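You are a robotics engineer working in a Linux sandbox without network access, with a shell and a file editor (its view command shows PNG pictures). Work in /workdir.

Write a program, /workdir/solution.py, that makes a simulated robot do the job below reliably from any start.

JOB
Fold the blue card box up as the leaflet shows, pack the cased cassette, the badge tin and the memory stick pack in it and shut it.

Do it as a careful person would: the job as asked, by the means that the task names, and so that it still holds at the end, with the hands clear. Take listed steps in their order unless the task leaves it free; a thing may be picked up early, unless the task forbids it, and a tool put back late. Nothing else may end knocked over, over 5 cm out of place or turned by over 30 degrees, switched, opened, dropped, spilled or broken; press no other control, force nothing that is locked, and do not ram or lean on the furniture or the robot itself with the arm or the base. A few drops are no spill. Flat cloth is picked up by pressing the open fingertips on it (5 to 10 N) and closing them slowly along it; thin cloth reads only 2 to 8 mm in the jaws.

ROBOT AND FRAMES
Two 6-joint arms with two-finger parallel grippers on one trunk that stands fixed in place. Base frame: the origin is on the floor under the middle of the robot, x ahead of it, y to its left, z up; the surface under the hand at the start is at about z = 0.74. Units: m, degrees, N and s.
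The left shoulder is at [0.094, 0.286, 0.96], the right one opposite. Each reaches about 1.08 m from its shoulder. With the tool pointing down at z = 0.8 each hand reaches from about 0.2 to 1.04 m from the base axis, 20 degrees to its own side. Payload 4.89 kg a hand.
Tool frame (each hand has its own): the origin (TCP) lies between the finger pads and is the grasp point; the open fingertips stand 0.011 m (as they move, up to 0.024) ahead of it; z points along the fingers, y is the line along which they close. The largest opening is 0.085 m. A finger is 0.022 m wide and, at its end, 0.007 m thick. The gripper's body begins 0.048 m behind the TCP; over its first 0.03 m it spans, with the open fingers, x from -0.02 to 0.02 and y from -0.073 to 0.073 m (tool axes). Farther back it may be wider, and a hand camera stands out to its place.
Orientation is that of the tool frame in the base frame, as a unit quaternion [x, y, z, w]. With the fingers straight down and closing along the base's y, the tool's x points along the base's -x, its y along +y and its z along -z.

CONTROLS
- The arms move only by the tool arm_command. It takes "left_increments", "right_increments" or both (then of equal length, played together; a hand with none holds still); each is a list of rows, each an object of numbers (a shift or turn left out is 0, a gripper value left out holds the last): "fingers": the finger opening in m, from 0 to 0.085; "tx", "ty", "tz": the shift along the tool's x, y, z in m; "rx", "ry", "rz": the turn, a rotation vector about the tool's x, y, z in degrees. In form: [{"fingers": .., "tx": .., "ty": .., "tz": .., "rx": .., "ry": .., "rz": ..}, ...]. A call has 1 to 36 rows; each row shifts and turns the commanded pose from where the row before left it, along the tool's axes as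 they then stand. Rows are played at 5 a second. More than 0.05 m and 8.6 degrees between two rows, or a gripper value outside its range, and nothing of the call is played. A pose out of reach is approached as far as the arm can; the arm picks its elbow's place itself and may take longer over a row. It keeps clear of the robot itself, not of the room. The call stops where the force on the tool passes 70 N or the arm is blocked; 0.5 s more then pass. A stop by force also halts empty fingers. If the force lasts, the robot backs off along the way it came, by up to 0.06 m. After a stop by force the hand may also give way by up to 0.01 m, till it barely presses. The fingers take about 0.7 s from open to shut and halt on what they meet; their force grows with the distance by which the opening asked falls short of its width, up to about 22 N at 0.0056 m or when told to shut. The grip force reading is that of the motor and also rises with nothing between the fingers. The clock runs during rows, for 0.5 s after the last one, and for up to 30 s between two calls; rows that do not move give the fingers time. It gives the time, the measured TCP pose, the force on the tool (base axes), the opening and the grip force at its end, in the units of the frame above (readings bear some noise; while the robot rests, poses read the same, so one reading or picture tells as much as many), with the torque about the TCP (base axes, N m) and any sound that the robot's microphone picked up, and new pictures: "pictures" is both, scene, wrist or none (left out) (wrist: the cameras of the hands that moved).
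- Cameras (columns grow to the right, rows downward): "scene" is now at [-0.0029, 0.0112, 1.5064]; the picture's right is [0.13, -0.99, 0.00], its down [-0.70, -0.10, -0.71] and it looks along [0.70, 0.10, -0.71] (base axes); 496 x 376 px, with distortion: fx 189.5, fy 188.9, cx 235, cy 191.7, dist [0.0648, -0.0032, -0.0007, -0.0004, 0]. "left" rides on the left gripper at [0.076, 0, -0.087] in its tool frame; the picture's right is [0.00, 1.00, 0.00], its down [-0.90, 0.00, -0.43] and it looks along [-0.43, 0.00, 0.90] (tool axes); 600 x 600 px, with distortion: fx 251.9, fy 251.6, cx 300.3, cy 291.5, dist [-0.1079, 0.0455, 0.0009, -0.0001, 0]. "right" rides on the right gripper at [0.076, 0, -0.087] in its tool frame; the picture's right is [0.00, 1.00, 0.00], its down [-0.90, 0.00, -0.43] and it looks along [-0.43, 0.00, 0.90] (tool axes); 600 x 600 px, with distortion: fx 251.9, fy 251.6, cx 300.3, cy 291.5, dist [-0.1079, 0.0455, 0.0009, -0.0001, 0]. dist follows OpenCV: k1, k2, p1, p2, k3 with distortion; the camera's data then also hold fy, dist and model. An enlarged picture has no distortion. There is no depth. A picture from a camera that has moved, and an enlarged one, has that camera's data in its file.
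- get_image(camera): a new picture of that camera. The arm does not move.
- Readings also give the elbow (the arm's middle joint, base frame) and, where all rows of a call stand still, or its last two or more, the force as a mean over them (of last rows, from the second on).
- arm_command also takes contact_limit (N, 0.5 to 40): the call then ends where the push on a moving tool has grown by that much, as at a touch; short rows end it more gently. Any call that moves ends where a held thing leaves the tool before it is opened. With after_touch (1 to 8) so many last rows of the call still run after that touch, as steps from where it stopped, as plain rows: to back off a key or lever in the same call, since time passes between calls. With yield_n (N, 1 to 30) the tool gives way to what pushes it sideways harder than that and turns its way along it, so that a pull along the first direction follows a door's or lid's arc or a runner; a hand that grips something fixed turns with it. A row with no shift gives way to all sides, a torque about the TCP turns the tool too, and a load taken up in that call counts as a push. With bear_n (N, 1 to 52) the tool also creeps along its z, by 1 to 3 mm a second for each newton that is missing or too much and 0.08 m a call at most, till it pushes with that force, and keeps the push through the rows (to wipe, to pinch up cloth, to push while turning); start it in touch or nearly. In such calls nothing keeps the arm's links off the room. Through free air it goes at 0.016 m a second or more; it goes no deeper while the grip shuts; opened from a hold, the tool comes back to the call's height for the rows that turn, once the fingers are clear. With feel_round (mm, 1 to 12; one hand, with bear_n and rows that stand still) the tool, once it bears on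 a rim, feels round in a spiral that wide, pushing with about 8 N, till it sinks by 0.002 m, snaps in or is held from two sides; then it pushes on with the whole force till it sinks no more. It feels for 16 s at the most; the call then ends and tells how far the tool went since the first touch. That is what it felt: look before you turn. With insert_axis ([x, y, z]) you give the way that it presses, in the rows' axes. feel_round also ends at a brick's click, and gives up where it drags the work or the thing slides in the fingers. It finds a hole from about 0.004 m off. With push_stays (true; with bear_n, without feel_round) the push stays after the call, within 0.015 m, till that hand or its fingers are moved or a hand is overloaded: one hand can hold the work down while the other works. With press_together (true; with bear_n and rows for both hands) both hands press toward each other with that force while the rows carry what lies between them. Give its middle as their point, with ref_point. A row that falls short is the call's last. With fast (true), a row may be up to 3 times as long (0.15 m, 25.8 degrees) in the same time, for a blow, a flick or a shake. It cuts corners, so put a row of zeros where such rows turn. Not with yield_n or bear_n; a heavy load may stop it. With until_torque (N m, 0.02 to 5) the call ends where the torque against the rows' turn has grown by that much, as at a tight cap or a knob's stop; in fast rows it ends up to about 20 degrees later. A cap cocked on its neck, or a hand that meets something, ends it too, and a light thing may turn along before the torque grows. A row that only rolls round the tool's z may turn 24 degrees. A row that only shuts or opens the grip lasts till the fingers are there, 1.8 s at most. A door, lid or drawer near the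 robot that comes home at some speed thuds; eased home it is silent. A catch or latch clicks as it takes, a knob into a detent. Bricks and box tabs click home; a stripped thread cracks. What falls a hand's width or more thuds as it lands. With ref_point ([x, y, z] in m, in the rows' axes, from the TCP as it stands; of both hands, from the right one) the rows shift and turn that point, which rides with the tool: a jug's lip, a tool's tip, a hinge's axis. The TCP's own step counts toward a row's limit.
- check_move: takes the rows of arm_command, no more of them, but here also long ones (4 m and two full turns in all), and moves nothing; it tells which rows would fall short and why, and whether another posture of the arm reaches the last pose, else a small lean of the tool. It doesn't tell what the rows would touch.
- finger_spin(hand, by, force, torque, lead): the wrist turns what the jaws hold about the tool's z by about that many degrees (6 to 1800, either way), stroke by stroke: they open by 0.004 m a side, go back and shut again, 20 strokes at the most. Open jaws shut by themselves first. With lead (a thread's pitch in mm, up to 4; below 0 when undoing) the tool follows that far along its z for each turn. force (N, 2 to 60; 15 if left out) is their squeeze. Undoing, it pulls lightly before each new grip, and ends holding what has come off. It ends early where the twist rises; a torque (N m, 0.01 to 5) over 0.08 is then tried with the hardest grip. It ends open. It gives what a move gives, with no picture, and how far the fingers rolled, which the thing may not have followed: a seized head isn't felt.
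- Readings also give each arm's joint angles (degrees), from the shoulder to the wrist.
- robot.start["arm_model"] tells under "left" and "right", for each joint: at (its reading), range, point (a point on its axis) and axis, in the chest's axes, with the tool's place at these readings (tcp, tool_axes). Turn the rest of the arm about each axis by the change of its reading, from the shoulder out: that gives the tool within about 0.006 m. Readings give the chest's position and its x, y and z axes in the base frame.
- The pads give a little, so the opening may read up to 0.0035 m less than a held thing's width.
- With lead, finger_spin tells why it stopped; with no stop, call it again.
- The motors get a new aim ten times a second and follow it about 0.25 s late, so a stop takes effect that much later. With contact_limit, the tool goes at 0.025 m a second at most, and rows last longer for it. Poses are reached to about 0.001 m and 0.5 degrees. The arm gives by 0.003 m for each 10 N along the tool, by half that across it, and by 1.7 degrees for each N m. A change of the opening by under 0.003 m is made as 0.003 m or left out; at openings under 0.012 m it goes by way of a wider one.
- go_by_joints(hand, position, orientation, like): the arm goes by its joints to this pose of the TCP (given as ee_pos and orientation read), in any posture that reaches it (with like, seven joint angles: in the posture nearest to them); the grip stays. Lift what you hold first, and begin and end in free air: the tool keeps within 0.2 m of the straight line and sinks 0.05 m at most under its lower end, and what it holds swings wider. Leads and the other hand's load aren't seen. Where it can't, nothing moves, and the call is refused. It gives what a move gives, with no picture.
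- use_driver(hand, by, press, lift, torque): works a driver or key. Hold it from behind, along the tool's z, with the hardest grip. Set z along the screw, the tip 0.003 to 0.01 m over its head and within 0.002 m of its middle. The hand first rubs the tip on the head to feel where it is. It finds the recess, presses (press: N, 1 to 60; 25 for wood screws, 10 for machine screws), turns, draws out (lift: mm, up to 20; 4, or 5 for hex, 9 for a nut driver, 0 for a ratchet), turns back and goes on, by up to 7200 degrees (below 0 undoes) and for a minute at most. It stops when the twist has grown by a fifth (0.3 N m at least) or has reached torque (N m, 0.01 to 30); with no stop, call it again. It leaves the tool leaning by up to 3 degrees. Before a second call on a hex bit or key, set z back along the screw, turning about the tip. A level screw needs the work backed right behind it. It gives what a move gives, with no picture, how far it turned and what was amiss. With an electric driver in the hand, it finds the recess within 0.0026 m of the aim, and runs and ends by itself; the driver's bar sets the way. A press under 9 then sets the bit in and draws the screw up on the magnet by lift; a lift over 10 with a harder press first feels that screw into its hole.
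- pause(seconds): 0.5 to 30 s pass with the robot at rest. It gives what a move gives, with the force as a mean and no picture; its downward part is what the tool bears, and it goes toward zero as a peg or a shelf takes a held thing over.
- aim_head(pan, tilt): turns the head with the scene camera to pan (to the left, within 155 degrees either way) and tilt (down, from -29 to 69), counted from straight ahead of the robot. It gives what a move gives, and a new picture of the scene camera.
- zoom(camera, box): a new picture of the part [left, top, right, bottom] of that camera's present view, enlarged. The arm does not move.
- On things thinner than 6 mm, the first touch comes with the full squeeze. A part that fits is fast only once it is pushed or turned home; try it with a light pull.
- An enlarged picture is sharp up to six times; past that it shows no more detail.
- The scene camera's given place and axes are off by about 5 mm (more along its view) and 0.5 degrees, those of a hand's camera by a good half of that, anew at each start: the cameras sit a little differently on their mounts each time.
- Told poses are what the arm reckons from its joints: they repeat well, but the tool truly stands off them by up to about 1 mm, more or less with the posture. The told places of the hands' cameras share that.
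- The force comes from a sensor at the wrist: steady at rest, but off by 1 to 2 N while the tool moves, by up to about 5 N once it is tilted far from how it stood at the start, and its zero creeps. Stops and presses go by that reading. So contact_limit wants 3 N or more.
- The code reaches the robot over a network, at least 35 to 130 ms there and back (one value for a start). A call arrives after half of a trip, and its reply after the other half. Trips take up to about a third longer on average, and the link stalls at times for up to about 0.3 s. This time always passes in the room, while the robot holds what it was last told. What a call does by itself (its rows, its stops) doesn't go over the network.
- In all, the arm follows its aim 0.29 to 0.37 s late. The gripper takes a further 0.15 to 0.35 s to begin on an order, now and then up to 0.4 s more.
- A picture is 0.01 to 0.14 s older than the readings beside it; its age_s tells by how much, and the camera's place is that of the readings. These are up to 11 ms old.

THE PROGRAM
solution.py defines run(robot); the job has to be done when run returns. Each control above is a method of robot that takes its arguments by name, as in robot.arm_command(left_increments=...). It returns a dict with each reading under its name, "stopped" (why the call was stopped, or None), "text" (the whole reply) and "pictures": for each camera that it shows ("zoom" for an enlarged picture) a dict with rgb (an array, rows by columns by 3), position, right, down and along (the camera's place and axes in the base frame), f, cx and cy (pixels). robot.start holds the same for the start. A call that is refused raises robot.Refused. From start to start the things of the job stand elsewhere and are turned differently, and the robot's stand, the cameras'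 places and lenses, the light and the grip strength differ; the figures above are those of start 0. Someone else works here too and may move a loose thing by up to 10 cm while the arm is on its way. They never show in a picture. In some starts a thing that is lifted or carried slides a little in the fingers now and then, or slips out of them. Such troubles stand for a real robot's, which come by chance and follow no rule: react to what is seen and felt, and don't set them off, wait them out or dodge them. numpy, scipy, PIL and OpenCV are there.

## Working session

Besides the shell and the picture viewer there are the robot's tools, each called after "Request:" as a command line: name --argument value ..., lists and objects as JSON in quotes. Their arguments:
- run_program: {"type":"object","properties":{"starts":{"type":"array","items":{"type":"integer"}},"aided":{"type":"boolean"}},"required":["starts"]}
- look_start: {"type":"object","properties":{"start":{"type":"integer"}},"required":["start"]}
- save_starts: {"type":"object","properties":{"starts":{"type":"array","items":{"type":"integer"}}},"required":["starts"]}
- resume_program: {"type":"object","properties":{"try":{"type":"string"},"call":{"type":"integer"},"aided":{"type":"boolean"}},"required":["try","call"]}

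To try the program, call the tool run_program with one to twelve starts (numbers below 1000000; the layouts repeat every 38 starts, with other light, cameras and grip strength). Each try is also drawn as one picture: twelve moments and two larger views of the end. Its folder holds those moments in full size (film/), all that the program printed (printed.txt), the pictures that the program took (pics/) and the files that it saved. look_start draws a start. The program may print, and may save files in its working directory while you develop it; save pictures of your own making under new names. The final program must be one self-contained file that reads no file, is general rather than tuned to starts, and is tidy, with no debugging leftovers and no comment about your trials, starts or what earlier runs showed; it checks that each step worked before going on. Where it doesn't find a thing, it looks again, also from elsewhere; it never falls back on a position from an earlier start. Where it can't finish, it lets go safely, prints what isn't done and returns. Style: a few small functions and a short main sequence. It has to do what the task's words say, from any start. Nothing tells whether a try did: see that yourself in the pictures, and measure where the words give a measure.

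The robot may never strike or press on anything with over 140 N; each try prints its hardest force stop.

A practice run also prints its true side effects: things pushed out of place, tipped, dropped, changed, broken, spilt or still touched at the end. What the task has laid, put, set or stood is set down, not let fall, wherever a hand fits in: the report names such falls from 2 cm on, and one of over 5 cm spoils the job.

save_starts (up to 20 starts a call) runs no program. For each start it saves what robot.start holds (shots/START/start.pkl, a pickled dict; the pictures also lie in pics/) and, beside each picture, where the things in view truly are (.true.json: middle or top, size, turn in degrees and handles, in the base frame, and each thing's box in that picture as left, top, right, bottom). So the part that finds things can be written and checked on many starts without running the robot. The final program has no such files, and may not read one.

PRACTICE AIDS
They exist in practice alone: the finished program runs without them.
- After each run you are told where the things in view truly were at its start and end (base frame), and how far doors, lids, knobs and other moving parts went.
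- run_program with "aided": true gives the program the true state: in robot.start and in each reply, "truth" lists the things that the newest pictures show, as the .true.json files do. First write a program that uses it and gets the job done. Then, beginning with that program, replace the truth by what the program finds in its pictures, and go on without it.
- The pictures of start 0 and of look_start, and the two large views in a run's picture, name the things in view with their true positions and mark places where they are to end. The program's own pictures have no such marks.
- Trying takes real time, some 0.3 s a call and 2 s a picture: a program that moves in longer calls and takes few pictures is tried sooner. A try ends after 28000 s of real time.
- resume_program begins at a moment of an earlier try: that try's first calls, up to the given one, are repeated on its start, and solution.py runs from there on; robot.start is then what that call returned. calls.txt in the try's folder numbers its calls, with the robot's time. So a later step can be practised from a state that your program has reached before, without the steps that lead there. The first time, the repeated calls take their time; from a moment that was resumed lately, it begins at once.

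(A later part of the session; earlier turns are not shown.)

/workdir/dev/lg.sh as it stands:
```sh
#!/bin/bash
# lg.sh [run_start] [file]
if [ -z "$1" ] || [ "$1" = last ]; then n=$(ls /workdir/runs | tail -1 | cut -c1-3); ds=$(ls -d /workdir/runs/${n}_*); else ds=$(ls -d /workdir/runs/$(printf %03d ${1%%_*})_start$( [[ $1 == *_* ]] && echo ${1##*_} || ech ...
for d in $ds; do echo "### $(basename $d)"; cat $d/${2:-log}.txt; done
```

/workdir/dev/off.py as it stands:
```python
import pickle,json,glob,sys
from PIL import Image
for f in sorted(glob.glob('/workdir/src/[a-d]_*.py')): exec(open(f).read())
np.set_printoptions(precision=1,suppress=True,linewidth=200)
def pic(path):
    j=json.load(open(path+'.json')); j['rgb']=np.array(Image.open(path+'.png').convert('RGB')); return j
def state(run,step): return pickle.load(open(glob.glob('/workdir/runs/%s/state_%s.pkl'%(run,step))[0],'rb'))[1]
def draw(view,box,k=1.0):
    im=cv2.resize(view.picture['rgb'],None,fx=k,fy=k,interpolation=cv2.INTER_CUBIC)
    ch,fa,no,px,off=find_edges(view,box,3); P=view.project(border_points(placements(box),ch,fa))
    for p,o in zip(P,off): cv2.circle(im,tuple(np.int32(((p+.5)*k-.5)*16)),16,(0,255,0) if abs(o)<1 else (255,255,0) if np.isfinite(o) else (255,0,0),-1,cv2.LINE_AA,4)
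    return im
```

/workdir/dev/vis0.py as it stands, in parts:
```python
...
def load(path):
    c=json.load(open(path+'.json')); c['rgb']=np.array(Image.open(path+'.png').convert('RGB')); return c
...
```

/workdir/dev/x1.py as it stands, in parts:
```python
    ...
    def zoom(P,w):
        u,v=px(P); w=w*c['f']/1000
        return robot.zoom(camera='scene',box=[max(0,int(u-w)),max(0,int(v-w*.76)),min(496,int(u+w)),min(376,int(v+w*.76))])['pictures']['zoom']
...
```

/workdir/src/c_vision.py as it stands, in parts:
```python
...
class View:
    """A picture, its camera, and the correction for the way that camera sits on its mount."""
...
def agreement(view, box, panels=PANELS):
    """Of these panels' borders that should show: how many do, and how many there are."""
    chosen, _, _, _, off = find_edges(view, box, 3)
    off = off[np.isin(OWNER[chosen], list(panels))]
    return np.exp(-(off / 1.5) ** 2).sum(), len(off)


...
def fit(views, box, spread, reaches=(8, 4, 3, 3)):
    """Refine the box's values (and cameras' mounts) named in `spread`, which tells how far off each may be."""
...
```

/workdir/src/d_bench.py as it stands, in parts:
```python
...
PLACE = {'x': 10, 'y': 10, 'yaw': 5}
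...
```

Request:
run_program --starts '[0,2,4,7,11,12]' --aided true

```text
start 0: the program ran to its end; ended at 1418 s after 711 calls; force stops 0; side effects: none; picture: runs/045_start0/film.png
truly, at the start (base frame, m): blue card box middle [0.756, -0.055, 0.741], turned -121.0 degrees; cased cassette middle [0.847, 0.172, 0.775], turned -33.0 degrees; blue card box inside top [0.757, -0.056, 0.743], turned -121.0 degrees; badge tin middle [0.694, 0.195, 0.749], turned -175.0 degrees; memory stick pack middle [0.751, 0.303, 0.748], turned -4.0 degrees; cover nut middle [0.754, 0.49, 0.855], turned -90.0 degrees; head cover middle [0.754, 0.49, 0.827], turned -90.0 degrees; tape echo repeat knob middle [0.7, 0.448, 0.778], turned to 135.0 degrees (shut 0.0, open 270.0); tape echo mix knob middle [0.7, 0.406, 0.778], turned to 135.0 degrees (shut 0.0, open 270.0); tape echo time knob middle [0.7, 0.49, 0.778], turned to 135.0 degrees (shut 0.0, open 270.0); tape echo middle [0.789, 0.49, 0.8], turned -90.0 degrees; blue card box right side middle [0.694, -0.157, 0.741], turned to 0.0 degrees (shut 90.0, open 0.0); cracked pinch roller middle [0.69, 0.68, 0.747], turned -90.0 degrees; blue card box right front ear middle [0.607, -0.105, 0.742], turned to -0.0 degrees (shut 90.0, open 0.0); blue card box right back ear middle [0.779, -0.208, 0.741], turned to 0.0 degrees (shut 90.0, open 0.0); teal t-shirt middle [0.775, -0.408, 0.766], its own corners (two of the hem, then the upper outer ends) [[0.72, -0.431, 0.746], [0.745, -0.384, 0.742], [0.784, -0.442, 0.741], [0.773, -0.262, 0.747]], the middle of its top edge [0.814, -0.37, 0.742], 20% lying open
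truly, at the end (base frame, m): blue card box middle [0.615, -0.071, 0.741], turned -94.0 degrees; cased cassette middle [0.617, -0.119, 0.751], turned -4.0 degrees; blue card box inside top [0.617, -0.071, 0.743], turned -94.0 degrees; badge tin middle [0.654, -0.032, 0.752], turned -178.0 degrees; memory stick pack middle [0.593, -0.028, 0.751], turned -94.0 degrees; blue card box right lid wing middle [0.611, -0.164, 0.767], turned to 87.5 degrees (shut 90.0, open 0.0); blue card box right side middle [0.609, -0.168, 0.764], turned to 89.3 degrees (shut 90.0, open 0.0); blue card box left side middle [0.622, 0.026, 0.764], turned to 89.3 degrees (shut 90.0, open 0.0); blue card box left lid wing middle [0.624, 0.021, 0.767], turned to 87.5 degrees (shut 90.0, open 0.0); blue card box right back ear middle [0.684, -0.147, 0.764], turned to 90.0 degrees (shut 90.0, open 0.0); blue card box left back ear middle [0.693, -0.005, 0.764], turned to 90.0 degrees (shut 90.0, open 0.0); teal t-shirt middle [0.775, -0.408, 0.766], its own corners (two of the hem, then the upper outer ends) [[0.72, -0.431, 0.746], [0.745, -0.384, 0.742], [0.784, -0.442, 0.741], [0.773, -0.262, 0.747]], the middle of its top edge [0.814, -0.37, 0.742], 20% lying open; blue card box lid middle [0.62, -0.071, 0.784], turned to 91.1 degrees (shut 90.0, open 0.0); blue card box wall top middle [0.542, -0.066, 0.787], turned to 80.5 degrees (shut 90.0, open 0.0); blue card box back wall middle [0.692, -0.076, 0.764], turned to 90.5 degrees (shut 90.0, open 0.0); blue card box inner wall middle [0.546, -0.066, 0.766], turned to 98.4 degrees (shut 90.0, open 0.0)
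truly, parts that move: tape echo repeat knob turns from 0 (shut) to 270 (open) degrees: 135 at the start, 135 to 135 on the way, 135 at the end; tape echo mix knob turns from 0 (shut) to 270 (open) degrees: 135 at the start, 135 to 135 on the way, 135 at the end; tape echo time knob turns from 0 (shut) to 270 (open) degrees: 135 at the start, 135 to 135 on the way, 135 at the end; blue card box right side turns from 90 (shut) to 0 (open) degrees: 0 at the start, 0 to 141.4 on the way, 89.3 at the end; blue card box right front ear turns from 90 (shut) to 0 (open) degrees: -0 at the start, -14.6 to 156.2 on the way, 89.6 at the end; blue card box right back ear turns from 90 (shut) to 0 (open) degrees: 0 at the start, -14.6 to 154.9 on the way, 90 at the end; blue card box left front ear turns from 90 (shut) to 0 (open) degrees: -0 at the start, -18.7 to 156.6 on the way, 89.6 at the end; blue card box right lid wing turns from 90 (shut) to 0 (open) degrees: 0 at the start, 0 to 105.8 on the way, 87.5 at the end

start 2: the program ran to its end; ended at 23 s after 17 calls; force stops 0; side effects: none; picture: runs/045_start2/film.png
truly, at the start (base frame, m): blue card box middle [0.694, -0.08, 0.741], turned -110.0 degrees; cased cassette middle [0.768, 0.123, 0.775], turned 5.0 degrees; blue card box inside top [0.696, -0.081, 0.743], turned -110.0 degrees; badge tin middle [0.582, 0.15, 0.749], turned -16.0 degrees; memory stick pack middle [0.81, 0.238, 0.748], turned 88.0 degrees; blue card box right front ear middle [0.557, -0.157, 0.741], turned to -0.0 degrees (shut 90.0, open 0.0); blue card box right side middle [0.653, -0.192, 0.742], turned to 0.0 degrees (shut 90.0, open 0.0); blue card box front wall middle [0.601, -0.046, 0.741], turned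 to 0.0 degrees (shut 90.0, open 0.0); blue card box wall top middle [0.577, -0.037, 0.741], turned to 0.0 degrees (shut 90.0, open 0.0); blue card box inner wall middle [0.553, -0.028, 0.741], turned to 0.0 degrees (shut 90.0, open 0.0); blue card box right back ear middle [0.745, -0.226, 0.742], turned to 0.0 degrees (shut 90.0, open 0.0); tape echo mix knob middle [0.65, 0.356, 0.778], turned to 135.0 degrees (shut 0.0, open 270.0); cover nut middle [0.704, 0.44, 0.855], turned -90.0 degrees; tape echo repeat knob middle [0.65, 0.398, 0.778], turned to 135.0 degrees (shut 0.0, open 270.0); head cover middle [0.704, 0.44, 0.827], turned -90.0 degrees; blue card box back wall middle [0.787, -0.115, 0.741], turned to -0.0 degrees (shut 90.0, open 0.0)
truly, at the end (base frame, m): blue card box middle [0.694, -0.08, 0.741], turned -110.0 degrees; cased cassette middle [0.768, 0.123, 0.775], turned 5.0 degrees; blue card box inside top [0.696, -0.081, 0.743], turned -110.0 degrees; badge tin middle [0.582, 0.15, 0.749], turned -16.0 degrees; memory stick pack middle [0.81, 0.238, 0.748], turned 88.0 degrees; tape echo time knob middle [0.65, 0.44, 0.778], turned to 135.0 degrees (shut 0.0, open 270.0)
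truly, parts that move: blue card box right front ear turns from 90 (shut) to 0 (open) degrees: -0 at the start, -0 to -0 on the way, -0 at the end; blue card box right side turns from 90 (shut) to 0 (open) degrees: 0 at the start, 0 to 0 on the way, 0 at the end; blue card box front wall turns from 90 (shut) to 0 (open) degrees: 0 at the start, 0 to 0 on the way, 0 at the end; blue card box wall top turns from 90 (shut) to 0 (open) degrees: 0 at the start, 0 to 0 on the way, 0 at the end; blue card box inner wall turns from 90 (shut) to 0 (open) degrees: 0 at the start, 0 to 0 on the way, 0 at the end; blue card box right back ear turns from 90 (shut) to 0 (open) degrees: 0 at the start, 0 to 0 on the way, 0 at the end; tape echo mix knob turns from 0 (shut) to 270 (open) degrees: 135 at the start, 135 to 135 on the way, 135 at the end; tape echo repeat knob turns from 0 (shut) to 270 (open) degrees: 135 at the start, 135 to 135 on the way, 135 at the end
FAILED in survey Trouble('the box is not to be seen in the shape that it should have')

start 4: the program ran to its end; ended at 1013 s after 471 calls; force stops 0; side effects: none; picture: runs/045_start4/film.png
truly, at the start (base frame, m): blue card box middle [0.625, -0.088, 0.741], turned -114.0 degrees; cased cassette middle [0.689, 0.101, 0.775], turned 11.0 degrees; blue card box inside top [0.627, -0.089, 0.743], turned -114.0 degrees; badge tin middle [0.451, 0.063, 0.749], turned -107.0 degrees; memory stick pack middle [0.63, 0.174, 0.748], turned 13.0 degrees; blue card box right back ear middle [0.666, -0.237, 0.741], turned to 0.0 degrees (shut 90.0, open 0.0); blue card box right side middle [0.576, -0.197, 0.741], turned to 0.0 degrees (shut 90.0, open 0.0); cover nut middle [0.654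, 0.39, 0.855], turned -90.0 degrees; tape echo mix knob middle [0.6, 0.306, 0.778], turned to 135.0 degrees (shut 0.0, open 270.0); blue card box back wall middle [0.716, -0.129, 0.741], turned to -0.0 degrees (shut 90.0, open 0.0); blue card box right lid wing middle [0.759, -0.268, 0.741], turned to 0.0 degrees (shut 90.0, open 0.0); blue card box right front ear middle [0.483, -0.155, 0.741], turned to -0.0 degrees (shut 90.0, open 0.0); head cover middle [0.654, 0.39, 0.827], turned -90.0 degrees; tape echo repeat knob middle [0.6, 0.348, 0.778], turned to 135.0 degrees (shut 0.0, open 270.0); blue card box lid middle [0.801, -0.167, 0.741], turned to 0.0 degrees (shut 90.0, open 0.0); blue card box front wall middle [0.535, -0.047, 0.741], turned to -0.0 degrees (shut 90.0, open 0.0)
truly, at the end (base frame, m): blue card box middle [0.575, -0.106, 0.741], turned -95.0 degrees; cased cassette middle [0.576, -0.149, 0.751], turned -5.0 degrees; blue card box inside top [0.577, -0.106, 0.743], turned -95.0 degrees; badge tin middle [0.615, -0.069, 0.752], turned -112.0 degrees; memory stick pack middle [0.553, -0.063, 0.751], turned -95.0 degrees; blue card box left side middle [0.583, -0.01, 0.764], turned to 89.6 degrees (shut 90.0, open 0.0); blue card box left lid wing middle [0.585, -0.014, 0.767], turned to 87.6 degrees (shut 90.0, open 0.0); blue card box right lid wing middle [0.57, -0.199, 0.767], turned to 87.6 degrees (shut 90.0, open 0.0); blue card box right side middle [0.568, -0.202, 0.764], turned to 89.9 degrees (shut 90.0, open 0.0); blue card box right back ear middle [0.643, -0.183, 0.764], turned to 90.1 degrees (shut 90.0, open 0.0); tape echo mix knob middle [0.6, 0.306, 0.778], turned to 135.0 degrees (shut 0.0, open 270.0); blue card box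 left back ear middle [0.654, -0.041, 0.764], turned to 90.0 degrees (shut 90.0, open 0.0); teal t-shirt middle [0.675, -0.508, 0.766], its own corners (two of the hem, then the upper outer ends) [[0.62, -0.531, 0.746], [0.645, -0.484, 0.742], [0.684, -0.542, 0.741], [0.673, -0.362, 0.747]], the middle of its top edge [0.714, -0.47, 0.742], 20% lying open; blue card box lid middle [0.58, -0.106, 0.785], turned to 91.0 degrees (shut 90.0, open 0.0); blue card box wall top middle [0.502, -0.1, 0.787], turned to 80.8 degrees (shut 90.0, open 0.0); cover nut middle [0.654, 0.39, 0.855], turned -90.0 degrees
truly, parts that move: blue card box right back ear turns from 90 (shut) to 0 (open) degrees: 0 at the start, -18.1 to 157.8 on the way, 90.1 at the end; blue card box right side turns from 90 (shut) to 0 (open) degrees: 0 at the start, 0 to 142.5 on the way, 89.9 at the end; tape echo mix knob turns from 0 (shut) to 270 (open) degrees: 135 at the start, 135 to 135 on the way, 135 at the end; blue card box back wall turns from 90 (shut) to 0 (open) degrees: -0 at the start, -0.9 to 90.6 on the way, 90.5 at the end; blue card box right lid wing turns from 90 (shut) to 0 (open) degrees: 0 at the start, 0 to 107.7 on the way, 87.6 at the end; blue card box right front ear turns from 90 (shut) to 0 (open) degrees: -0 at the start, -18.2 to 153.7 on the way, 89.6 at the end; tape echo repeat knob turns from 0 (shut) to 270 (open) degrees: 135 at the start, 135 to 135 on the way, 135 at the end; blue card box lid turns from 90 (shut) to 0 (open) degrees: 0 at the start, -0.6 to 91 on the way, 91 at the end

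start 7: the program ran to its end; ended at 143 s after 82 calls; force stops 0; side effects: none; picture: runs/045_start7/film.png
truly, at the start (base frame, m): blue card box middle [0.645, -0.038, 0.741], turned -100.0 degrees; cased cassette middle [0.741, 0.147, 0.775], turned -31.0 degrees; blue card box inside top [0.647, -0.038, 0.743], turned -100.0 degrees; badge tin middle [0.629, 0.196, 0.749], turned -29.0 degrees; memory stick pack middle [0.87, 0.133, 0.748], turned 127.0 degrees; cover nut middle [0.754, 0.39, 0.855], turned -90.0 degrees; head cover middle [0.754, 0.39, 0.827], turned -90.0 degrees; tape echo repeat knob middle [0.7, 0.348, 0.778], turned to 135.0 degrees (shut 0.0, open 270.0); tape echo time knob middle [0.7, 0.39, 0.778], turned to 135.0 degrees (shut 0.0, open 270.0); tape echo mix knob middle [0.7, 0.306, 0.778], turned to 135.0 degrees (shut 0.0, open 270.0); tape echo middle [0.789, 0.39, 0.8], turned -90.0 degrees; blue card box right front ear middle [0.525, -0.138, 0.741], turned to -0.0 degrees (shut 90.0, open 0.0); blue card box right side middle [0.625, -0.155, 0.741], turned to 0.0 degrees (shut 90.0, open 0.0); cracked pinch roller middle [0.69, 0.58, 0.747], turned -90.0 degrees; blue card box front wall middle [0.547, -0.021, 0.741], turned to -0.0 degrees (shut 90.0, open 0.0); blue card box wall top middle [0.522, -0.017, 0.741], turned to -0.0 degrees (shut 90.0, open 0.0)
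truly, at the end (base frame, m): blue card box middle [0.645, -0.038, 0.741], turned -100.0 degrees; cased cassette middle [0.589, 0.359, 0.775], turned 0.0 degrees; blue card box inside top [0.647, -0.038, 0.743], turned -100.0 degrees; badge tin middle [0.629, 0.196, 0.749], turned -29.0 degrees; memory stick pack middle [0.87, 0.133, 0.748], turned 127.0 degrees; tape echo mix knob middle [0.7, 0.306, 0.778], turned to 135.0 degrees (shut 0.0, open 270.0); tape echo repeat knob middle [0.7, 0.348, 0.778], turned to 135.0 degrees (shut 0.0, open 270.0); tape echo time knob middle [0.7, 0.39, 0.778], turned to 135.0 degrees (shut 0.0, open 270.0); cover nut middle [0.754, 0.39, 0.855], turned -90.0 degrees; head cover middle [0.754, 0.39, 0.827], turned -90.0 degrees; blue card box left front ear middle [0.565, 0.097, 0.742], turned to 0.0 degrees (shut 90.0, open 0.0); tape echo middle [0.789, 0.39, 0.8], turned -90.0 degrees; blue card box left side middle [0.665, 0.08, 0.742], turned to 0.0 degrees (shut 90.0, open 0.0); blue card box left back ear middle [0.762, 0.063, 0.742], turned to 0.0 degrees (shut 90.0, open 0.0); cracked pinch roller middle [0.69, 0.58, 0.747], turned -90.0 degrees; blue card box wall top middle [0.522, -0.017, 0.742], turned to -0.0 degrees (shut 90.0, open 0.0)
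truly, parts that move: tape echo repeat knob turns from 0 (shut) to 270 (open) degrees: 135 at the start, 135 to 135 on the way, 135 at the end; tape echo time knob turns from 0 (shut) to 270 (open) degrees: 135 at the start, 135 to 135 on the way, 135 at the end; tape echo mix knob turns from 0 (shut) to 270 (open) degrees: 135 at the start, 135 to 135 on the way, 135 at the end; blue card box right front ear turns from 90 (shut) to 0 (open) degrees: -0 at the start, -0 to -0 on the way, 0 at the end; blue card box right side turns from 90 (shut) to 0 (open) degrees: 0 at the start, 0 to 0 on the way, 0 at the end; blue card box front wall turns from 90 (shut) to 0 (open) degrees: -0 at the start, -0 to -0 on the way, 0 at the end; blue card box wall top turns from 90 (shut) to 0 (open) degrees: -0 at the start, -0 to -0 on the way, -0 at the end; blue card box left front ear turns from 90 (shut) to 0 (open) degrees: -0 at the start, -0 to -0 on the way, 0 at the end
FAILED in make_room Trouble('the memory stick pack is not to be seen')

start 11: the program ran to its end; ended at 1440 s after 719 calls; force stops 0; side effects: none; picture: runs/045_start11/film.png
truly, at the start (base frame, m): blue card box middle [0.607, -0.146, 0.741], turned 101.0 degrees; cased cassette middle [0.775, 0.032, 0.775], turned 17.0 degrees; blue card box inside top [0.606, -0.146, 0.743], turned 101.0 degrees; badge tin middle [0.505, 0.098, 0.749], turned -173.0 degrees; memory stick pack middle [0.653, 0.109, 0.748], turned -21.0 degrees; cover nut middle [0.654, 0.34, 0.855], turned -90.0 degrees; blue card box left side middle [0.63, -0.263, 0.741], turned to -0.0 degrees (shut 90.0, open 0.0); blue card box left front ear middle [0.73, -0.243, 0.741], turned to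 -0.0 degrees (shut 90.0, open 0.0); tape echo mix knob middle [0.6, 0.256, 0.778], turned to 135.0 degrees (shut 0.0, open 270.0); head cover middle [0.654, 0.34, 0.827], turned -90.0 degrees; tape echo repeat knob middle [0.6, 0.298, 0.778], turned to 135.0 degrees (shut 0.0, open 270.0); blue card box left back ear middle [0.533, -0.281, 0.741], turned to 0.0 degrees (shut 90.0, open 0.0); teal t-shirt middle [0.675, -0.558, 0.766], its own corners (two of the hem, then the upper outer ends) [[0.62, -0.581, 0.746], [0.646, -0.534, 0.742], [0.684, -0.591, 0.741], [0.674, -0.412, 0.747]], the middle of its top edge [0.715, -0.52, 0.742], 20% lying open; tape echo time knob middle [0.6, 0.34, 0.778], turned to 135.0 degrees (shut 0.0, open 270.0); blue card box front wall middle [0.705, -0.127, 0.741], turned to -0.0 degrees (shut 90.0, open 0.0); tape echo middle [0.689, 0.34, 0.8], turned -90.0 degrees
truly, at the end (base frame, m): blue card box middle [0.57, -0.12, 0.741], turned -96.0 degrees; cased cassette middle [0.573, -0.163, 0.751], turned -5.0 degrees; blue card box inside top [0.571, -0.12, 0.743], turned -96.0 degrees; badge tin middle [0.611, -0.082, 0.752], turned -178.0 degrees; memory stick pack middle [0.546, -0.079, 0.751], turned -95.0 degrees; tape echo mix knob middle [0.6, 0.256, 0.778], turned to 135.0 degrees (shut 0.0, open 270.0); blue card box right lid wing middle [0.562, -0.212, 0.767], turned to 87.6 degrees (shut 90.0, open 0.0); blue card box right side middle [0.559, -0.216, 0.764], turned to 89.9 degrees (shut 90.0, open 0.0); blue card box left side middle [0.58, -0.024, 0.764], turned to 89.7 degrees (shut 90.0, open 0.0); blue card box left lid wing middle [0.582, -0.028, 0.767], turned to 87.6 degrees (shut 90.0, open 0.0); blue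 card box right back ear middle [0.635, -0.198, 0.764], turned to 90.0 degrees (shut 90.0, open 0.0); tape echo repeat knob middle [0.6, 0.298, 0.778], turned to 135.0 degrees (shut 0.0, open 270.0); cover nut middle [0.654, 0.34, 0.855], turned -90.0 degrees; blue card box left back ear middle [0.65, -0.057, 0.764], turned to 90.0 degrees (shut 90.0, open 0.0); head cover middle [0.654, 0.34, 0.827], turned -90.0 degrees; blue card box lid middle [0.574, -0.12, 0.784], turned to 91.3 degrees (shut 90.0, open 0.0)
truly, parts that move: blue card box left side turns from 90 (shut) to 0 (open) degrees: -0 at the start, -0 to 141.5 on the way, 89.7 at the end; blue card box left front ear turns from 90 (shut) to 0 (open) degrees: -0 at the start, -14.7 to 152.9 on the way, 89.6 at the end; tape echo mix knob turns from 0 (shut) to 270 (open) degrees: 135 at the start, 135 to 135 on the way, 135 at the end; tape echo repeat knob turns from 0 (shut) to 270 (open) degrees: 135 at the start, 135 to 135 on the way, 135 at the end; blue card box left back ear turns from 90 (shut) to 0 (open) degrees: 0 at the start, -14.7 to 156.7 on the way, 90 at the end; tape echo time knob turns from 0 (shut) to 270 (open) degrees: 135 at the start, 135 to 135 on the way, 135 at the end; blue card box front wall turns from 90 (shut) to 0 (open) degrees: -0 at the start, -0.3 to 90.7 on the way, 89.4 at the end; blue card box left lid wing turns from 90 (shut) to 0 (open) degrees: 0 at the start, 0 to 106.9 on the way, 87.6 at the end

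start 12: the program ran to its end; ended at 1290 s after 621 calls; force stops 0; side effects: none; picture: runs/045_start12/film.png
truly, at the start (base frame, m): blue card box middle [0.719, -0.168, 0.741], turned 134.0 degrees; cased cassette middle [0.811, 0.052, 0.775], turned -35.0 degrees; blue card box inside top [0.717, -0.169, 0.743], turned 134.0 degrees; badge tin middle [0.564, 0.145, 0.749], turned 3.0 degrees; memory stick pack middle [0.577, 0.05, 0.748], turned -35.0 degrees; blue card box left lid wing middle [0.652, -0.382, 0.741], turned to 0.0 degrees (shut 90.0, open 0.0); blue card box lid middle [0.579, -0.301, 0.741], turned to 0.0 degrees (shut 90.0, open 0.0); blue card box lid flap middle [0.514, -0.363, 0.741], turned to 0.0 degrees (shut 90.0, open 0.0); blue card box left back ear middle [0.73, -0.322, 0.741], turned to 0.0 degrees (shut 90.0, open 0.0); blue card box back wall middle [0.647, -0.236, 0.741], turned to -0.0 degrees (shut 90.0, open 0.0); teal t-shirt middle [0.725, -0.558, 0.766], its own corners (two of the hem, then the upper outer ends) [[0.67, -0.581, 0.746], [0.695, -0.534, 0.742], [0.734, -0.592, 0.741], [0.723, -0.412, 0.747]], the middle of its top edge [0.764, -0.52, 0.742], 20% lying open; blue card box right lid wing middle [0.501, -0.224, 0.741], turned to 0.0 degrees (shut 90.0, open 0.0); blue card box left side middle [0.801, -0.254, 0.741], turned to 0.0 degrees (shut 90.0, open 0.0); tape echo mix knob middle [0.65, 0.256, 0.778], turned to 135.0 degrees (shut 0.0, open 270.0); cover nut middle [0.704, 0.34, 0.855], turned -90.0 degrees; blue card box right back ear middle [0.565, -0.15, 0.741], turned to 0.0 degrees (shut 90.0, open 0.0)
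truly, at the end (base frame, m): blue card box middle [0.577, -0.107, 0.741], turned -94.0 degrees; cased cassette middle [0.581, -0.147, 0.751], turned -4.0 degrees; blue card box inside top [0.578, -0.108, 0.743], turned -94.0 degrees; badge tin middle [0.615, -0.069, 0.752], turned 0.0 degrees; memory stick pack middle [0.553, -0.064, 0.751], turned -93.0 degrees; blue card box right lid wing middle [0.573, -0.2, 0.768], turned to 87.5 degrees (shut 90.0, open 0.0); blue card box right side middle [0.571, -0.204, 0.764], turned to 89.3 degrees (shut 90.0, open 0.0); blue card box left lid wing middle [0.584, -0.015, 0.768], turned to 87.5 degrees (shut 90.0, open 0.0); blue card box left side middle [0.583, -0.011, 0.764], turned to 89.4 degrees (shut 90.0, open 0.0); tape echo mix knob middle [0.65, 0.256, 0.778], turned to 135.0 degrees (shut 0.0, open 270.0); blue card box right back ear middle [0.645, -0.183, 0.764], turned to 90.0 degrees (shut 90.0, open 0.0); tape echo repeat knob middle [0.65, 0.298, 0.778], turned to 135.0 degrees (shut 0.0, open 270.0); blue card box left back ear middle [0.654, -0.041, 0.764], turned to 90.1 degrees (shut 90.0, open 0.0); cover nut middle [0.704, 0.34, 0.855], turned -90.0 degrees; head cover middle [0.704, 0.34, 0.827], turned -90.0 degrees; blue card box lid middle [0.581, -0.108, 0.785], turned to 90.3 degrees (shut 90.0, open 0.0)
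truly, parts that move: blue card box left lid wing turns from 90 (shut) to 0 (open) degrees: 0 at the start, 0 to 102.3 on the way, 87.5 at the end; blue card box lid turns from 90 (shut) to 0 (open) degrees: 0 at the start, -0.5 to 90.3 on the way, 90.3 at the end; blue card box lid flap turns from 90 (shut) to 0 (open) degrees: 0 at the start, 0 to 138.7 on the way, 90 at the end; blue card box left back ear turns from 90 (shut) to 0 (open) degrees: 0 at the start, -17.7 to 155.8 on the way, 90.1 at the end; blue card box back wall turns from 90 (shut) to 0 (open) degrees: -0 at the start, -0.8 to 90.5 on the way, 90.5 at the end; blue card box right lid wing turns from 90 (shut) to 0 (open) degrees: 0 at the start, 0 to 109 on the way, 87.5 at the end; blue card box left side turns from 90 (shut) to 0 (open) degrees: 0 at the start, 0 to 142.3 on the way, 89.4 at the end; tape echo mix knob turns from 0 (shut) to 270 (open) degrees: 135 at the start, 135 to 135 on the way, 135 at the end
```

```bash
cd /workdir; dev/lg.sh 45_2; dev/lg.sh 45_7; dev/lg.sh 45_0 | grep -v "held thing left" | sed -n '/fold_sides/,$p' | cut -c1-150
```

```text
### 045_start2
0 == survey t=0
5 LOOK FAILED 0.36 678.0,-74.0,-111.0 T(694,-80,-110,0)
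9 LOOK FAILED 0.36 678.0,-70.0,-111.0 T(694,-80,-110,0)
13 LOOK FAILED 0.36 682.0,-70.0,-111.0 T(694,-80,-110,0)
17 LOOK FAILED 0.36 678.0,-74.0,-111.0 T(694,-80,-110,0)
17 FAILED Traceback (most recent call last):
  File "solution.py", line 1418, in run
    try: st(b)
         ~~^^^
  File "solution.py", line 793, in survey
    bench.look()
    ~~~~~~~~~~^^
  File "solution.py", line 626, in look
    raise Trouble('the box is not to be seen in the shape that it should have')
<run_path>.Trouble: the box is not to be seen in the shape that it should have

### 045_start7
0 == survey t=0
5 look 0.50 642.7,-34.4,-99.7 T(645,-38,-100,0)
11 look 0.53 642.7,-34.5,-99.7 T(645,-38,-100,0)
20 calibrated 644.4,-38.2,-99.9 T(645,-38,-100,0) [  0.2  -1.1 -10.1  -0.    0.6   1.6] [ 0.7  1.4  0.5 -1.8 -0.5 -1.1] z 739.6
22 edge 519.0
23 == make_room t=43
25 look 0.92 644.5,-38.1,-99.9 T(645,-38,-100,0)
29 above cased 0.87 (109, 17, 70) [741.8 147. ] -31 T (array([741., 147., 775.]), -31.0, 90) 
33 above cased 0.88 (109, 17, 70) [741.8 147.8] -31 T (array([741., 147., 775.]), -31.0, 90) 
37 pick True w17.1
46 above badge 0.93 (51, 51, 18) [628.5 195. ] 0 T (array([629., 196., 749.]), -29.0, 0) 
50 above memor None T (array([870., 133., 748.]), 127.0, 0) [873.  132.  739.6]
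52 above memor None T (array([870., 133., 748.]), 127.0, 0) [873.  132.  739.6]
56 above memor None T (array([870., 133., 748.]), 127.0, 0) [873.  132.  739.6]
58 above memor None T (array([870., 133., 748.]), 127.0, 0) [873.  132.  739.6]
60 above memor None T (array([870., 133., 748.]), 127.0, 0) [579.    0.  739.6]
62 above memor None T (array([870., 133., 748.]), 127.0, 0) [729.    0.  739.6]
64 above memor None T (array([870., 133., 748.]), 127.0, 0) [ 579.  -150.   739.6]
66 above memor None T (array([870., 133., 748.]), 127.0, 0) [ 729.  -150.   739.6]
68 above memor None T (array([870., 133., 748.]), 127.0, 0) [579.  150.  739.6]
70 above memor None T (array([870., 133., 748.]), 127.0, 0) [729.  150.  739.6]
72 above memor None T (array([870., 133., 748.]), 127.0, 0) [879.    0.  739.6]
74 above memor None T (array([870., 133., 748.]), 127.0, 0) [ 879.  -150.   739.6]
76 above memor None T (array([870., 133., 748.]), 127.0, 0) [ 579.  -300.   739.6]
78 above memor None T (array([870., 133., 748.]), 127.0, 0) [ 729.  -300.   739.6]
80 above memor None T (array([870., 133., 748.]), 127.0, 0) [879.  150.  739.6]
82 above memor None T (array([870., 133., 748.]), 127.0, 0) [579.  300.  739.6]
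82 FAILED Traceback (most recent call last):
  File "solution.py", line 1418, in run
    try: st(b)
         ~~^^^
  File "solution.py", line 826, in make_room
    thing = bench.locate(name)
  File "solution.py", line 702, in locate
    raise Trouble('the %s is not to be seen' % name)
<run_path>.Trouble: the memory stick pack is not to be seen

274 == fold_sides t=443
296 look 0.90 665.3,-50.4,-97.7 T(664,-50,-98,0) rs=85/84 rfe=-1/-1 rbe=-0/-1
303 look 0.90 656.2,-76.3,-90.1 T(655,-75,-90,0)
325 look 0.85 657.2,-77.6,-90.2 T(656,-77,-90,0) ls=86/85 lfe=-8/-7 lbe=0/-7
325 == fold_ears t=560
339 look 0.87 657.6,-77.7,-90.2 T(657,-77,-90,0) lbe=0/-7 rs=85/84 rfe=90/91
353 look 0.86 657.9,-77.8,-90.2 T(657,-77,-90,0) lbe=0/-7 rs=85/84 rbe=94/91
368 look 0.86 658.5,-77.9,-90.3 T(658,-77,-90,0) ls=85/85 lfe=90/91 lbe=0/-7 rbe=94/88
382 look 0.84 658.6,-78.0,-90.2 T(658,-77,-90,0) ls=86/85 lbe=92/89 rbe=94/85
382 == crease_inner_wall t=694
389 look 0.84 656.1,-76.4,-90.1 T(655,-75,-90,0) rbe=94/85
402 look 0.86 658.0,-78.5,-90.8 T(657,-78,-91,0) iw=46 rbe=94/85
416 look 0.83 659.3,-78.6,-90.8 T(658,-78,-91,0) iw=86/87 rbe=94/85
416 == fold_front t=775
423 look 0.83 626.2,-76.3,-89.8 T(625,-75,-90,0) rbe=94/85
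437 look 0.87 626.7,-76.5,-90.2 T(626,-75,-90,0) fw=50 rbe=94/85
452    heard: click, click
459 look 0.71 627.9,-76.0,-89.7 T(627,-74,-90,0) fw=97 wt=90/78 iw=90/101 rbe=90/85
484 look 0.71 629.7,-77.6,-90.0 T(629,-76,-90,0) fw=97 wt=90/81 iw=90/98 rbe=90/85
507 look 0.71 631.4,-77.4,-89.9 T(630,-76,-90,0) fw=96 wt=90/84 iw=90/95 rbe=90/85
530 look 0.69 634.7,-79.1,-90.0 T(634,-78,-90,0) fw=98 wt=90/82 iw=90/97 rbe=90/85
530 == fold_back t=1013
547 look 0.81 509.0,-77.3,-89.3 T(528,-76,-89,41) base=41 fw=98/89 wt=90/82 iw=90/97
547 == fold_lid_flaps t=1057
568 look 0.85 509.1,-76.9,-89.4 T(528,-75,-89,41) fw=98/89 wt=90/82 iw=90/98 rw=50/46
589 look 0.84 509.8,-78.0,-89.4 T(529,-76,-89,41) fw=98/89 wt=90/81 iw=90/98 lw=47/46 rw=50/46
609 look 0.84 509.5,-77.8,-89.6 T(529,-76,-90,41) fw=98/89 wt=90/81 iw=90/98 flap=84 rw=50/46
611 look 0.83 509.8,-78.2,-89.6 T(529,-76,-90,41) base=41 fw=98/89 wt=90/81 iw=90/98 rw=50/46
619 look 0.73 616.9,-75.2,-89.9 T(616,-74,-90,0) wt=90/81 iw=90/98 bw=38 rw=50/46
619 == pack_things t=1203
621 above cased 0.71 (109, 17, 70) [592.2 403.5] -1 T (array([591., 403., 775.]), 0.0, 90) 
625 pick True w17.1
633 look 0.70 616.4,-70.4,-90.2 T(616,-69,-90,0) wt=90/81 rw=50/46
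635 above cased 0.77 (109, 70, 17) [ 621.5 -118.2] 1 T (array([ 620., -117.,  751.]), 0.0, 0) 
637 above badge 0.88 (51, 51, 18) [590. 315.] 0 T (array([589., 315., 749.]), -174.0, 0) 
641 pick True w50.9
648 look 0.68 616.3,-70.4,-90.3 T(616,-69,-90,0) wt=90/81 rw=50/46
650 above badge 0.57 (51, 51, 18) [649.8 -29.6] 0 T (array([650., -28., 752.]), -174.0, 0) 
652 above memor 0.87 (78, 34, 17) [751.2 302.2] -4 T (array([751., 303., 748.]), -4.0, 0) 
656 pick True w33.4
663 look 0.68 616.4,-70.5,-90.3 T(616,-69,-90,0) wt=90/81 rw=50/46
665 above memor 0.79 (78, 34, 17) [593.  -28.5] -90 T (array([592., -29., 751.]), -90.0, 0) 
667 above cased 0.74 (109, 70, 17) [ 621.5 -118.2] 1 T (array([ 620., -117.,  751.]), 0.0, 0) 
669 above badge None T (array([650., -28., 752.]), -174.0, 0) [649.8 -29.6 742.1]
673 above badge None T (array([650., -28., 752.]), -174.0, 0) [713.    3.  739.1]
675 above badge 0.61 (51, 51, 18) [651.5 -29.2] 0 T (array([650., -28., 752.]), -174.0, 0) 
677 above memor 0.80 (78, 34, 17) [593.  -28.5] -90 T (array([592., -29., 751.]), -90.0, 0) 
677 == shut_lid t=1321
679 look 0.69 616.5,-70.4,-90.2 T(616,-69,-90,0) wt=90/81 iw=90/98 bw=37 rw=50/46
711 look 0.73 616.3,-71.9,-93.9 T(615,-71,-94,0) wt=90/80 bw=92 lid=85/91
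711 done t=1418
```

```bash
cd /workdir; ls runs/045_start2/pics runs/045_start2 | head -40; python3 - <<'E'
from PIL import Image
import glob
a=sorted(glob.glob('runs/045_start2/pics/*zoom.png'))
b=sorted(glob.glob('runs/045_start7/pics/*left.png'))
c=sorted(glob.glob('runs/045_start0/pics/*left.png'))
print(a,b[:12],c[-8:])
ims=[Image.open(f).convert('RGB') for f in [a[0],a[1],b[7],c[-3]]]
print([i.size for i in ims])
W=Image.new('RGB',(1400,1130))
W.paste(ims[0].resize((700,530)),(0,0)); W.paste(ims[1].resize((700,530)),(700,0)); W.paste(ims[2],(0,530)); W.paste(ims[3],(700,530)); W.save('pics/m.png')
E
for s in 4 11 12; do dev/lg.sh 45_$s | grep -E "heard|above|fw=.*wt=|FAIL|STOP" | grep -v "held thing left" | cut -c1-110 | awk '/heard/{h=1} h' | grep -E "heard|above|FAIL|STOP|fw=9[0-9] "; done
```

```text
runs/045_start2:
calls.txt
film
film.png
full.txt
log.txt
m005.pkl
m009.pkl
m013.pkl
m017.pkl
pics
printed.txt
solution.py

runs/045_start2/pics:
000_left.json
000_left.png
000_right.json
000_right.png
000_scene.json
000_scene.png
002_scene.json
002_scene.png
003_zoom.json
003_zoom.png
005_zoom.json
005_zoom.png
008_scene.json
008_scene.png
009_zoom.json
009_zoom.png
010_zoom.json
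010_zoom.png
012_scene.json
012_scene.png
013_zoom.json
013_zoom.png
014_zoom.json
014_zoom.png
016_scene.json
['runs/045_start2/pics/003_zoom.png', 'runs/045_start2/pics/005_zoom.png', 'runs/045_start2/pics/009_zoom.png', 'runs/045_start2/pics/010_zoom.png', 'runs/045_start2/pics/013_zoom.png', 'runs/045_start2/pics/014_zoom.png', 'runs/045_start2/pics/017_zoom.png', 'runs/045_start2/pics/018_zoom.png'] ['runs/045_start7/pics/000_left.png', 'runs/045_start7/pics/018_left.png', 'runs/045_start7/pics/021_left.png', 'runs/045_start7/pics/023_left.png', 'runs/045_start7/pics/036_left.png', 'runs/045_start7/pics/041_left.png', 'runs/045_start7/pics/058_left.png', 'runs/045_start7/pics/063_left.png', 'runs/045_start7/pics/065_left.png', 'runs/045_start7/pics/070_left.png', 'runs/045_start7/pics/073_left.png', 'runs/045_start7/pics/075_left.png'] ['runs/045_start0/pics/707_left.png', 'runs/045_start0/pics/709_left.png', 'runs/045_start0/pics/723_left.png', 'runs/045_start0/pics/725_left.png', 'runs/045_start0/pics/727_left.png', 'runs/045_start0/pics/731_left.png', 'runs/045_start0/pics/733_left.png', 'runs/045_start0/pics/735_left.png']
[(496, 375), (496, 375), (600, 600), (600, 600)]
289    heard: click, click
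295 look 0.74 524.6,-115.1,-90.3 T(525,-114,-90,0) fw=91 wt=90/82
387 above cased 0.68 (109, 17, 70) [489.5 330.8] 0 T (array([489., 330., 775.]), 0.0, 90) 
401 above cased 0.84 (109, 70, 17) [ 580.4 -149.1] -2 T (array([ 580., -148.,  751.]), -2.0, 0) 
403 above badge 0.93 (51, 51, 18) [488.8 236.2] 0 T (array([490., 237., 749.]), -107.0, 0) 
416 above badge 0.79 (51, 51, 18) [611.6 -66.3] 0 T (array([613., -66., 752.]), -109.0, 0) 
418 above memor 0.88 (78, 34, 17) [629.  174.8] 12 T (array([630., 174., 748.]), 13.0, 0) 
431 above memor 0.81 (78, 34, 17) [553.3 -61.9] -91 T (array([553., -64., 751.]), -92.0, 0) 
433 above cased 0.79 (109, 70, 17) [ 580.4 -149.1] -2 T (array([ 580., -148.,  751.]), -2.0, 0) 
435 above badge 0.74 (51, 51, 18) [610.8 -66.3] 0 T (array([613., -66., 752.]), -109.0, 0) 
437 above memor 0.81 (78, 34, 17) [553.3 -62.6] -92 T (array([553., -64., 751.]), -92.0, 0) 
509    heard: click, click
608 above cased 0.63 (109, 17, 70) [490.5 380.2] 0 T (array([489., 381., 775.]), 0.0, 90) 
622 above cased 0.83 (109, 70, 17) [ 580.9 -152.2] 1 T (array([ 580., -151.,  751.]), 0.0, 0) 
624 above badge 0.93 (51, 51, 18) [490.5 288.8] 0 T (array([490., 289., 749.]), -173.0, 0) 
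637 above badge 0.78 (51, 51, 18) [609.4 -68.8] 0 T (array([610., -68., 752.]), -173.0, 0) 
639 above memor 0.90 (78, 34, 17) [489.  199.5] 0 T (array([489., 200., 748.]), -1.0, 0) 
652 above memor 0.80 (78, 34, 17) [551.1 -70.2] -90 T (array([550., -70., 751.]), -90.0, 0) 
654 above cased 0.79 (109, 70, 17) [ 581.7 -151.4] 0 T (array([ 580., -151.,  751.]), 0.0, 0) 
656 above badge 0.72 (51, 51, 18) [610.2 -68.1] 0 T (array([610., -68., 752.]), -173.0, 0) 
658 above memor 0.79 (78, 34, 17) [551.1 -70.2] -90 T (array([550., -70., 751.]), -90.0, 0) 
440    heard: click, click
537 above cased 0.71 (109, 17, 70) [542. 381.] 0 T (array([540., 381., 775.]), 0.0, 90) 
551 above cased 0.84 (109, 70, 17) [ 584.6 -146.4] -1 T (array([ 583., -146.,  751.]), -1.0, 0) 
553 above badge 0.92 (51, 51, 18) [539.  291.8] 0 T (array([539., 292., 749.]), 3.0, 0) 
566 above badge 0.78 (51, 51, 18) [609.8 -65.7] 0 T (array([610., -66., 752.]), 3.0, 0) 
568 above memor 0.86 (78, 34, 17) [539.8 200.2] -1 T (array([539., 200., 748.]), 0.0, 0) 
581 above memor 0.79 (78, 34, 17) [553. -63.] -90 T (array([552., -64., 751.]), -90.0, 0) 
583 above cased 0.78 (109, 70, 17) [ 583.9 -145.7] -1 T (array([ 583., -146.,  751.]), -1.0, 0) 
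585 above badge 0.69 (51, 51, 18) [612.  -65.7] 0 T (array([612., -66., 752.]), 3.0, 0) 
587 above memor 0.79 (78, 34, 17) [553. -63.] -90 T (array([552., -64., 751.]), -90.0, 0) 
```

View /workdir/pics/m.png

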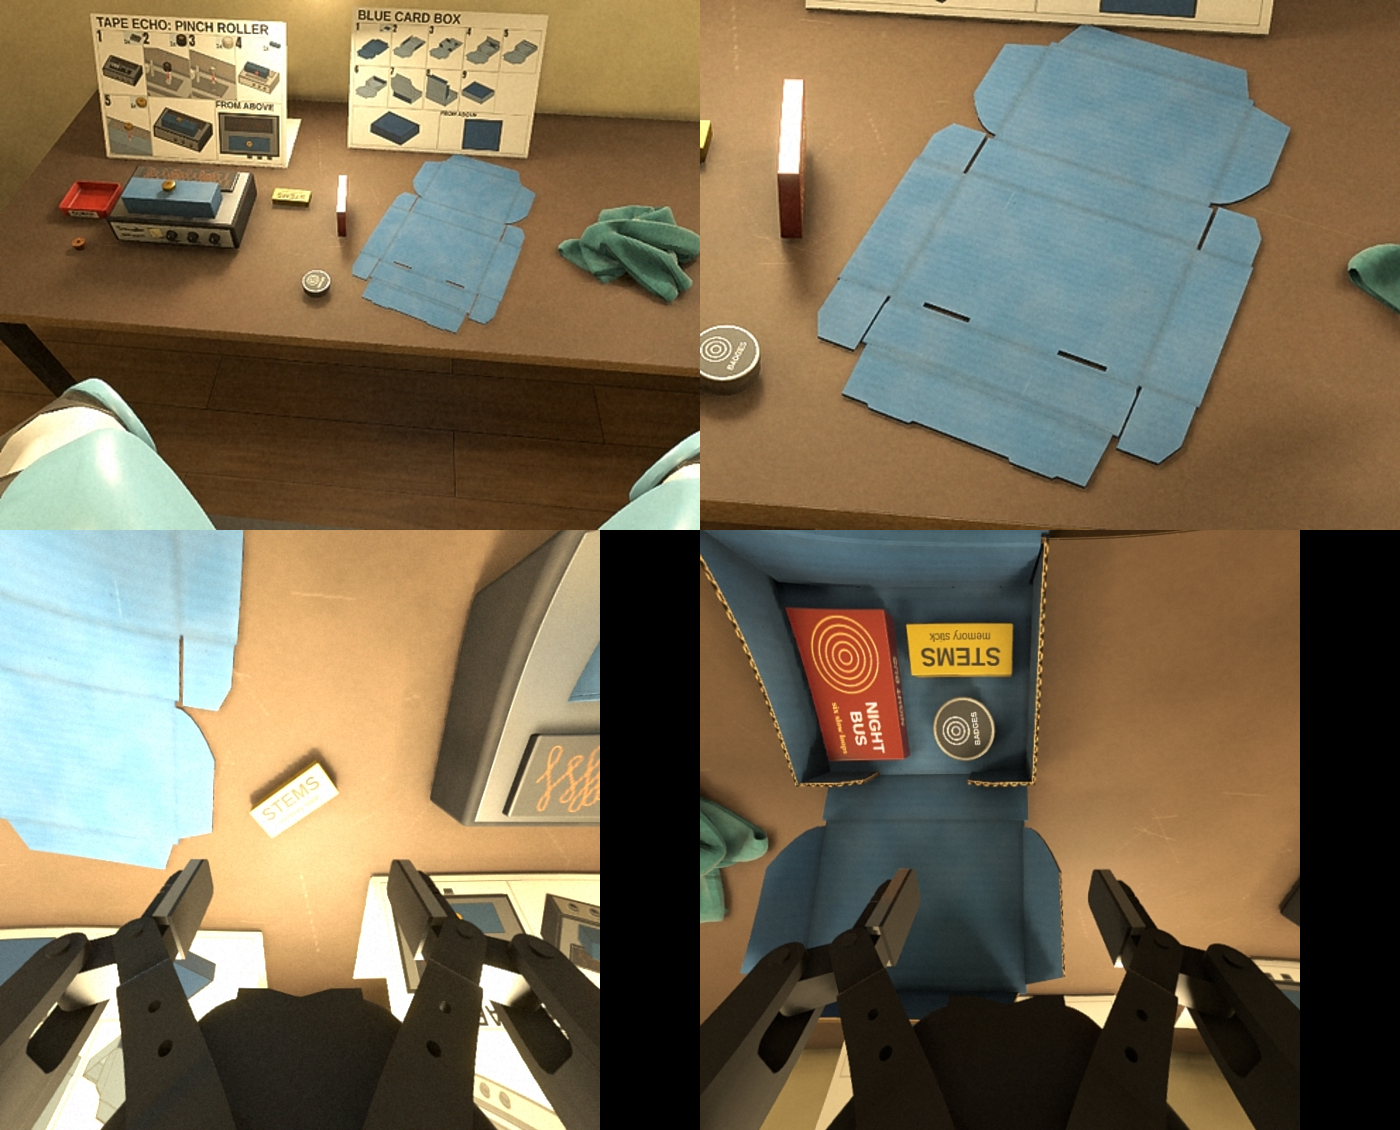

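```bash
cd /workdir; cat > dev/t6.py <<'E'
exec(open('dev/off.py').read())
p,mounts,box,cr,reaches,T=pickle.load(open('runs/045_start2/m005.pkl','rb'))
v=View(p,'scene',mounts)
b=fit([v],box,PLACE,reaches); print({k:round(b[k],1) for k in ('x','y','z','yaw')},agreement(v,b))
b2=fit([v],box,{**PLACE,'z':10},reaches); print({k:round(b2[k],1) for k in ('x','y','z','yaw')},agreement(v,b2))
a=draw(v,b,1.4); a2=draw(v,b2,1.4)
Image.fromarray(np.hstack([a,a2])).save('pics/m.png')
im=np.array(Image.open('runs/045_start7/pics/063_left.png').convert('RGB')); print(im[275,285],im[285,270],im[250,318],im[330,290],im[200,300],im[300,350])
im=np.array(Image.open('runs/045_start0/pics/731_left.png').convert('RGB')); print(im[190,283],im[215,270],im[175,265],im[230,300],im[200,450],im[110,220],im[150,120])
E
python3 dev/t6.py
```

```text
{'x': np.float64(682.0), 'y': np.float64(-73.1), 'z': 740.0, 'yaw': np.float64(-110.3)} (np.float64(105.43778831160694), 294)
{'x': np.float64(694.7), 'y': np.float64(-76.6), 'z': np.float64(721.5), 'yaw': np.float64(-110.5)} (np.float64(263.3255750151059), 294)
[255 253 226] [255 254 239] [254 254 240] [251 230 161] [254 206 139] [255 223 153]
[104  92  68] [86 75 54] [101  88  67] [27 34 35] [147 106  65] [234 180  42] [157  57  36]
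```

Request:
save_starts --starts '[38,39,40,41,42,43,44,45,46,47,48,49,50,51,52,53,54,55,56,57]'

```text
shots/38: start.pkl, pics/000_scene.true.json, pics/000_right.true.json, pics/000_left.true.json
shots/39: start.pkl, pics/000_scene.true.json, pics/000_right.true.json, pics/000_left.true.json
shots/40: start.pkl, pics/000_scene.true.json, pics/000_right.true.json, pics/000_left.true.json
shots/41: start.pkl, pics/000_scene.true.json, pics/000_right.true.json, pics/000_left.true.json
shots/42: start.pkl, pics/000_scene.true.json, pics/000_right.true.json, pics/000_left.true.json
shots/43: start.pkl, pics/000_scene.true.json, pics/000_right.true.json, pics/000_left.true.json
shots/44: start.pkl, pics/000_scene.true.json, pics/000_right.true.json, pics/000_left.true.json
shots/45: start.pkl, pics/000_scene.true.json, pics/000_right.true.json, pics/000_left.true.json
shots/46: start.pkl, pics/000_scene.true.json, pics/000_right.true.json, pics/000_left.true.json
shots/47: start.pkl, pics/000_scene.true.json, pics/000_right.true.json, pics/000_left.true.json
shots/48: start.pkl, pics/000_scene.true.json, pics/000_right.true.json, pics/000_left.true.json
shots/49: start.pkl, pics/000_scene.true.json, pics/000_right.true.json, pics/000_left.true.json
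shots/50: start.pkl, pics/000_scene.true.json, pics/000_right.true.json, pics/000_left.true.json
shots/51: start.pkl, pics/000_scene.true.json, pics/000_right.true.json, pics/000_left.true.json
shots/52: start.pkl, pics/000_scene.true.json, pics/000_right.true.json, pics/000_left.true.json
shots/53: start.pkl, pics/000_scene.true.json, pics/000_right.true.json, pics/000_left.true.json
shots/54: start.pkl, pics/000_scene.true.json, pics/000_right.true.json, pics/000_left.true.json
shots/55: start.pkl, pics/000_scene.true.json, pics/000_right.true.json, pics/000_left.true.json
shots/56: start.pkl, pics/000_scene.true.json, pics/000_right.true.json, pics/000_left.true.json
shots/57: start.pkl, pics/000_scene.true.json, pics/000_right.true.json, pics/000_left.true.json
```

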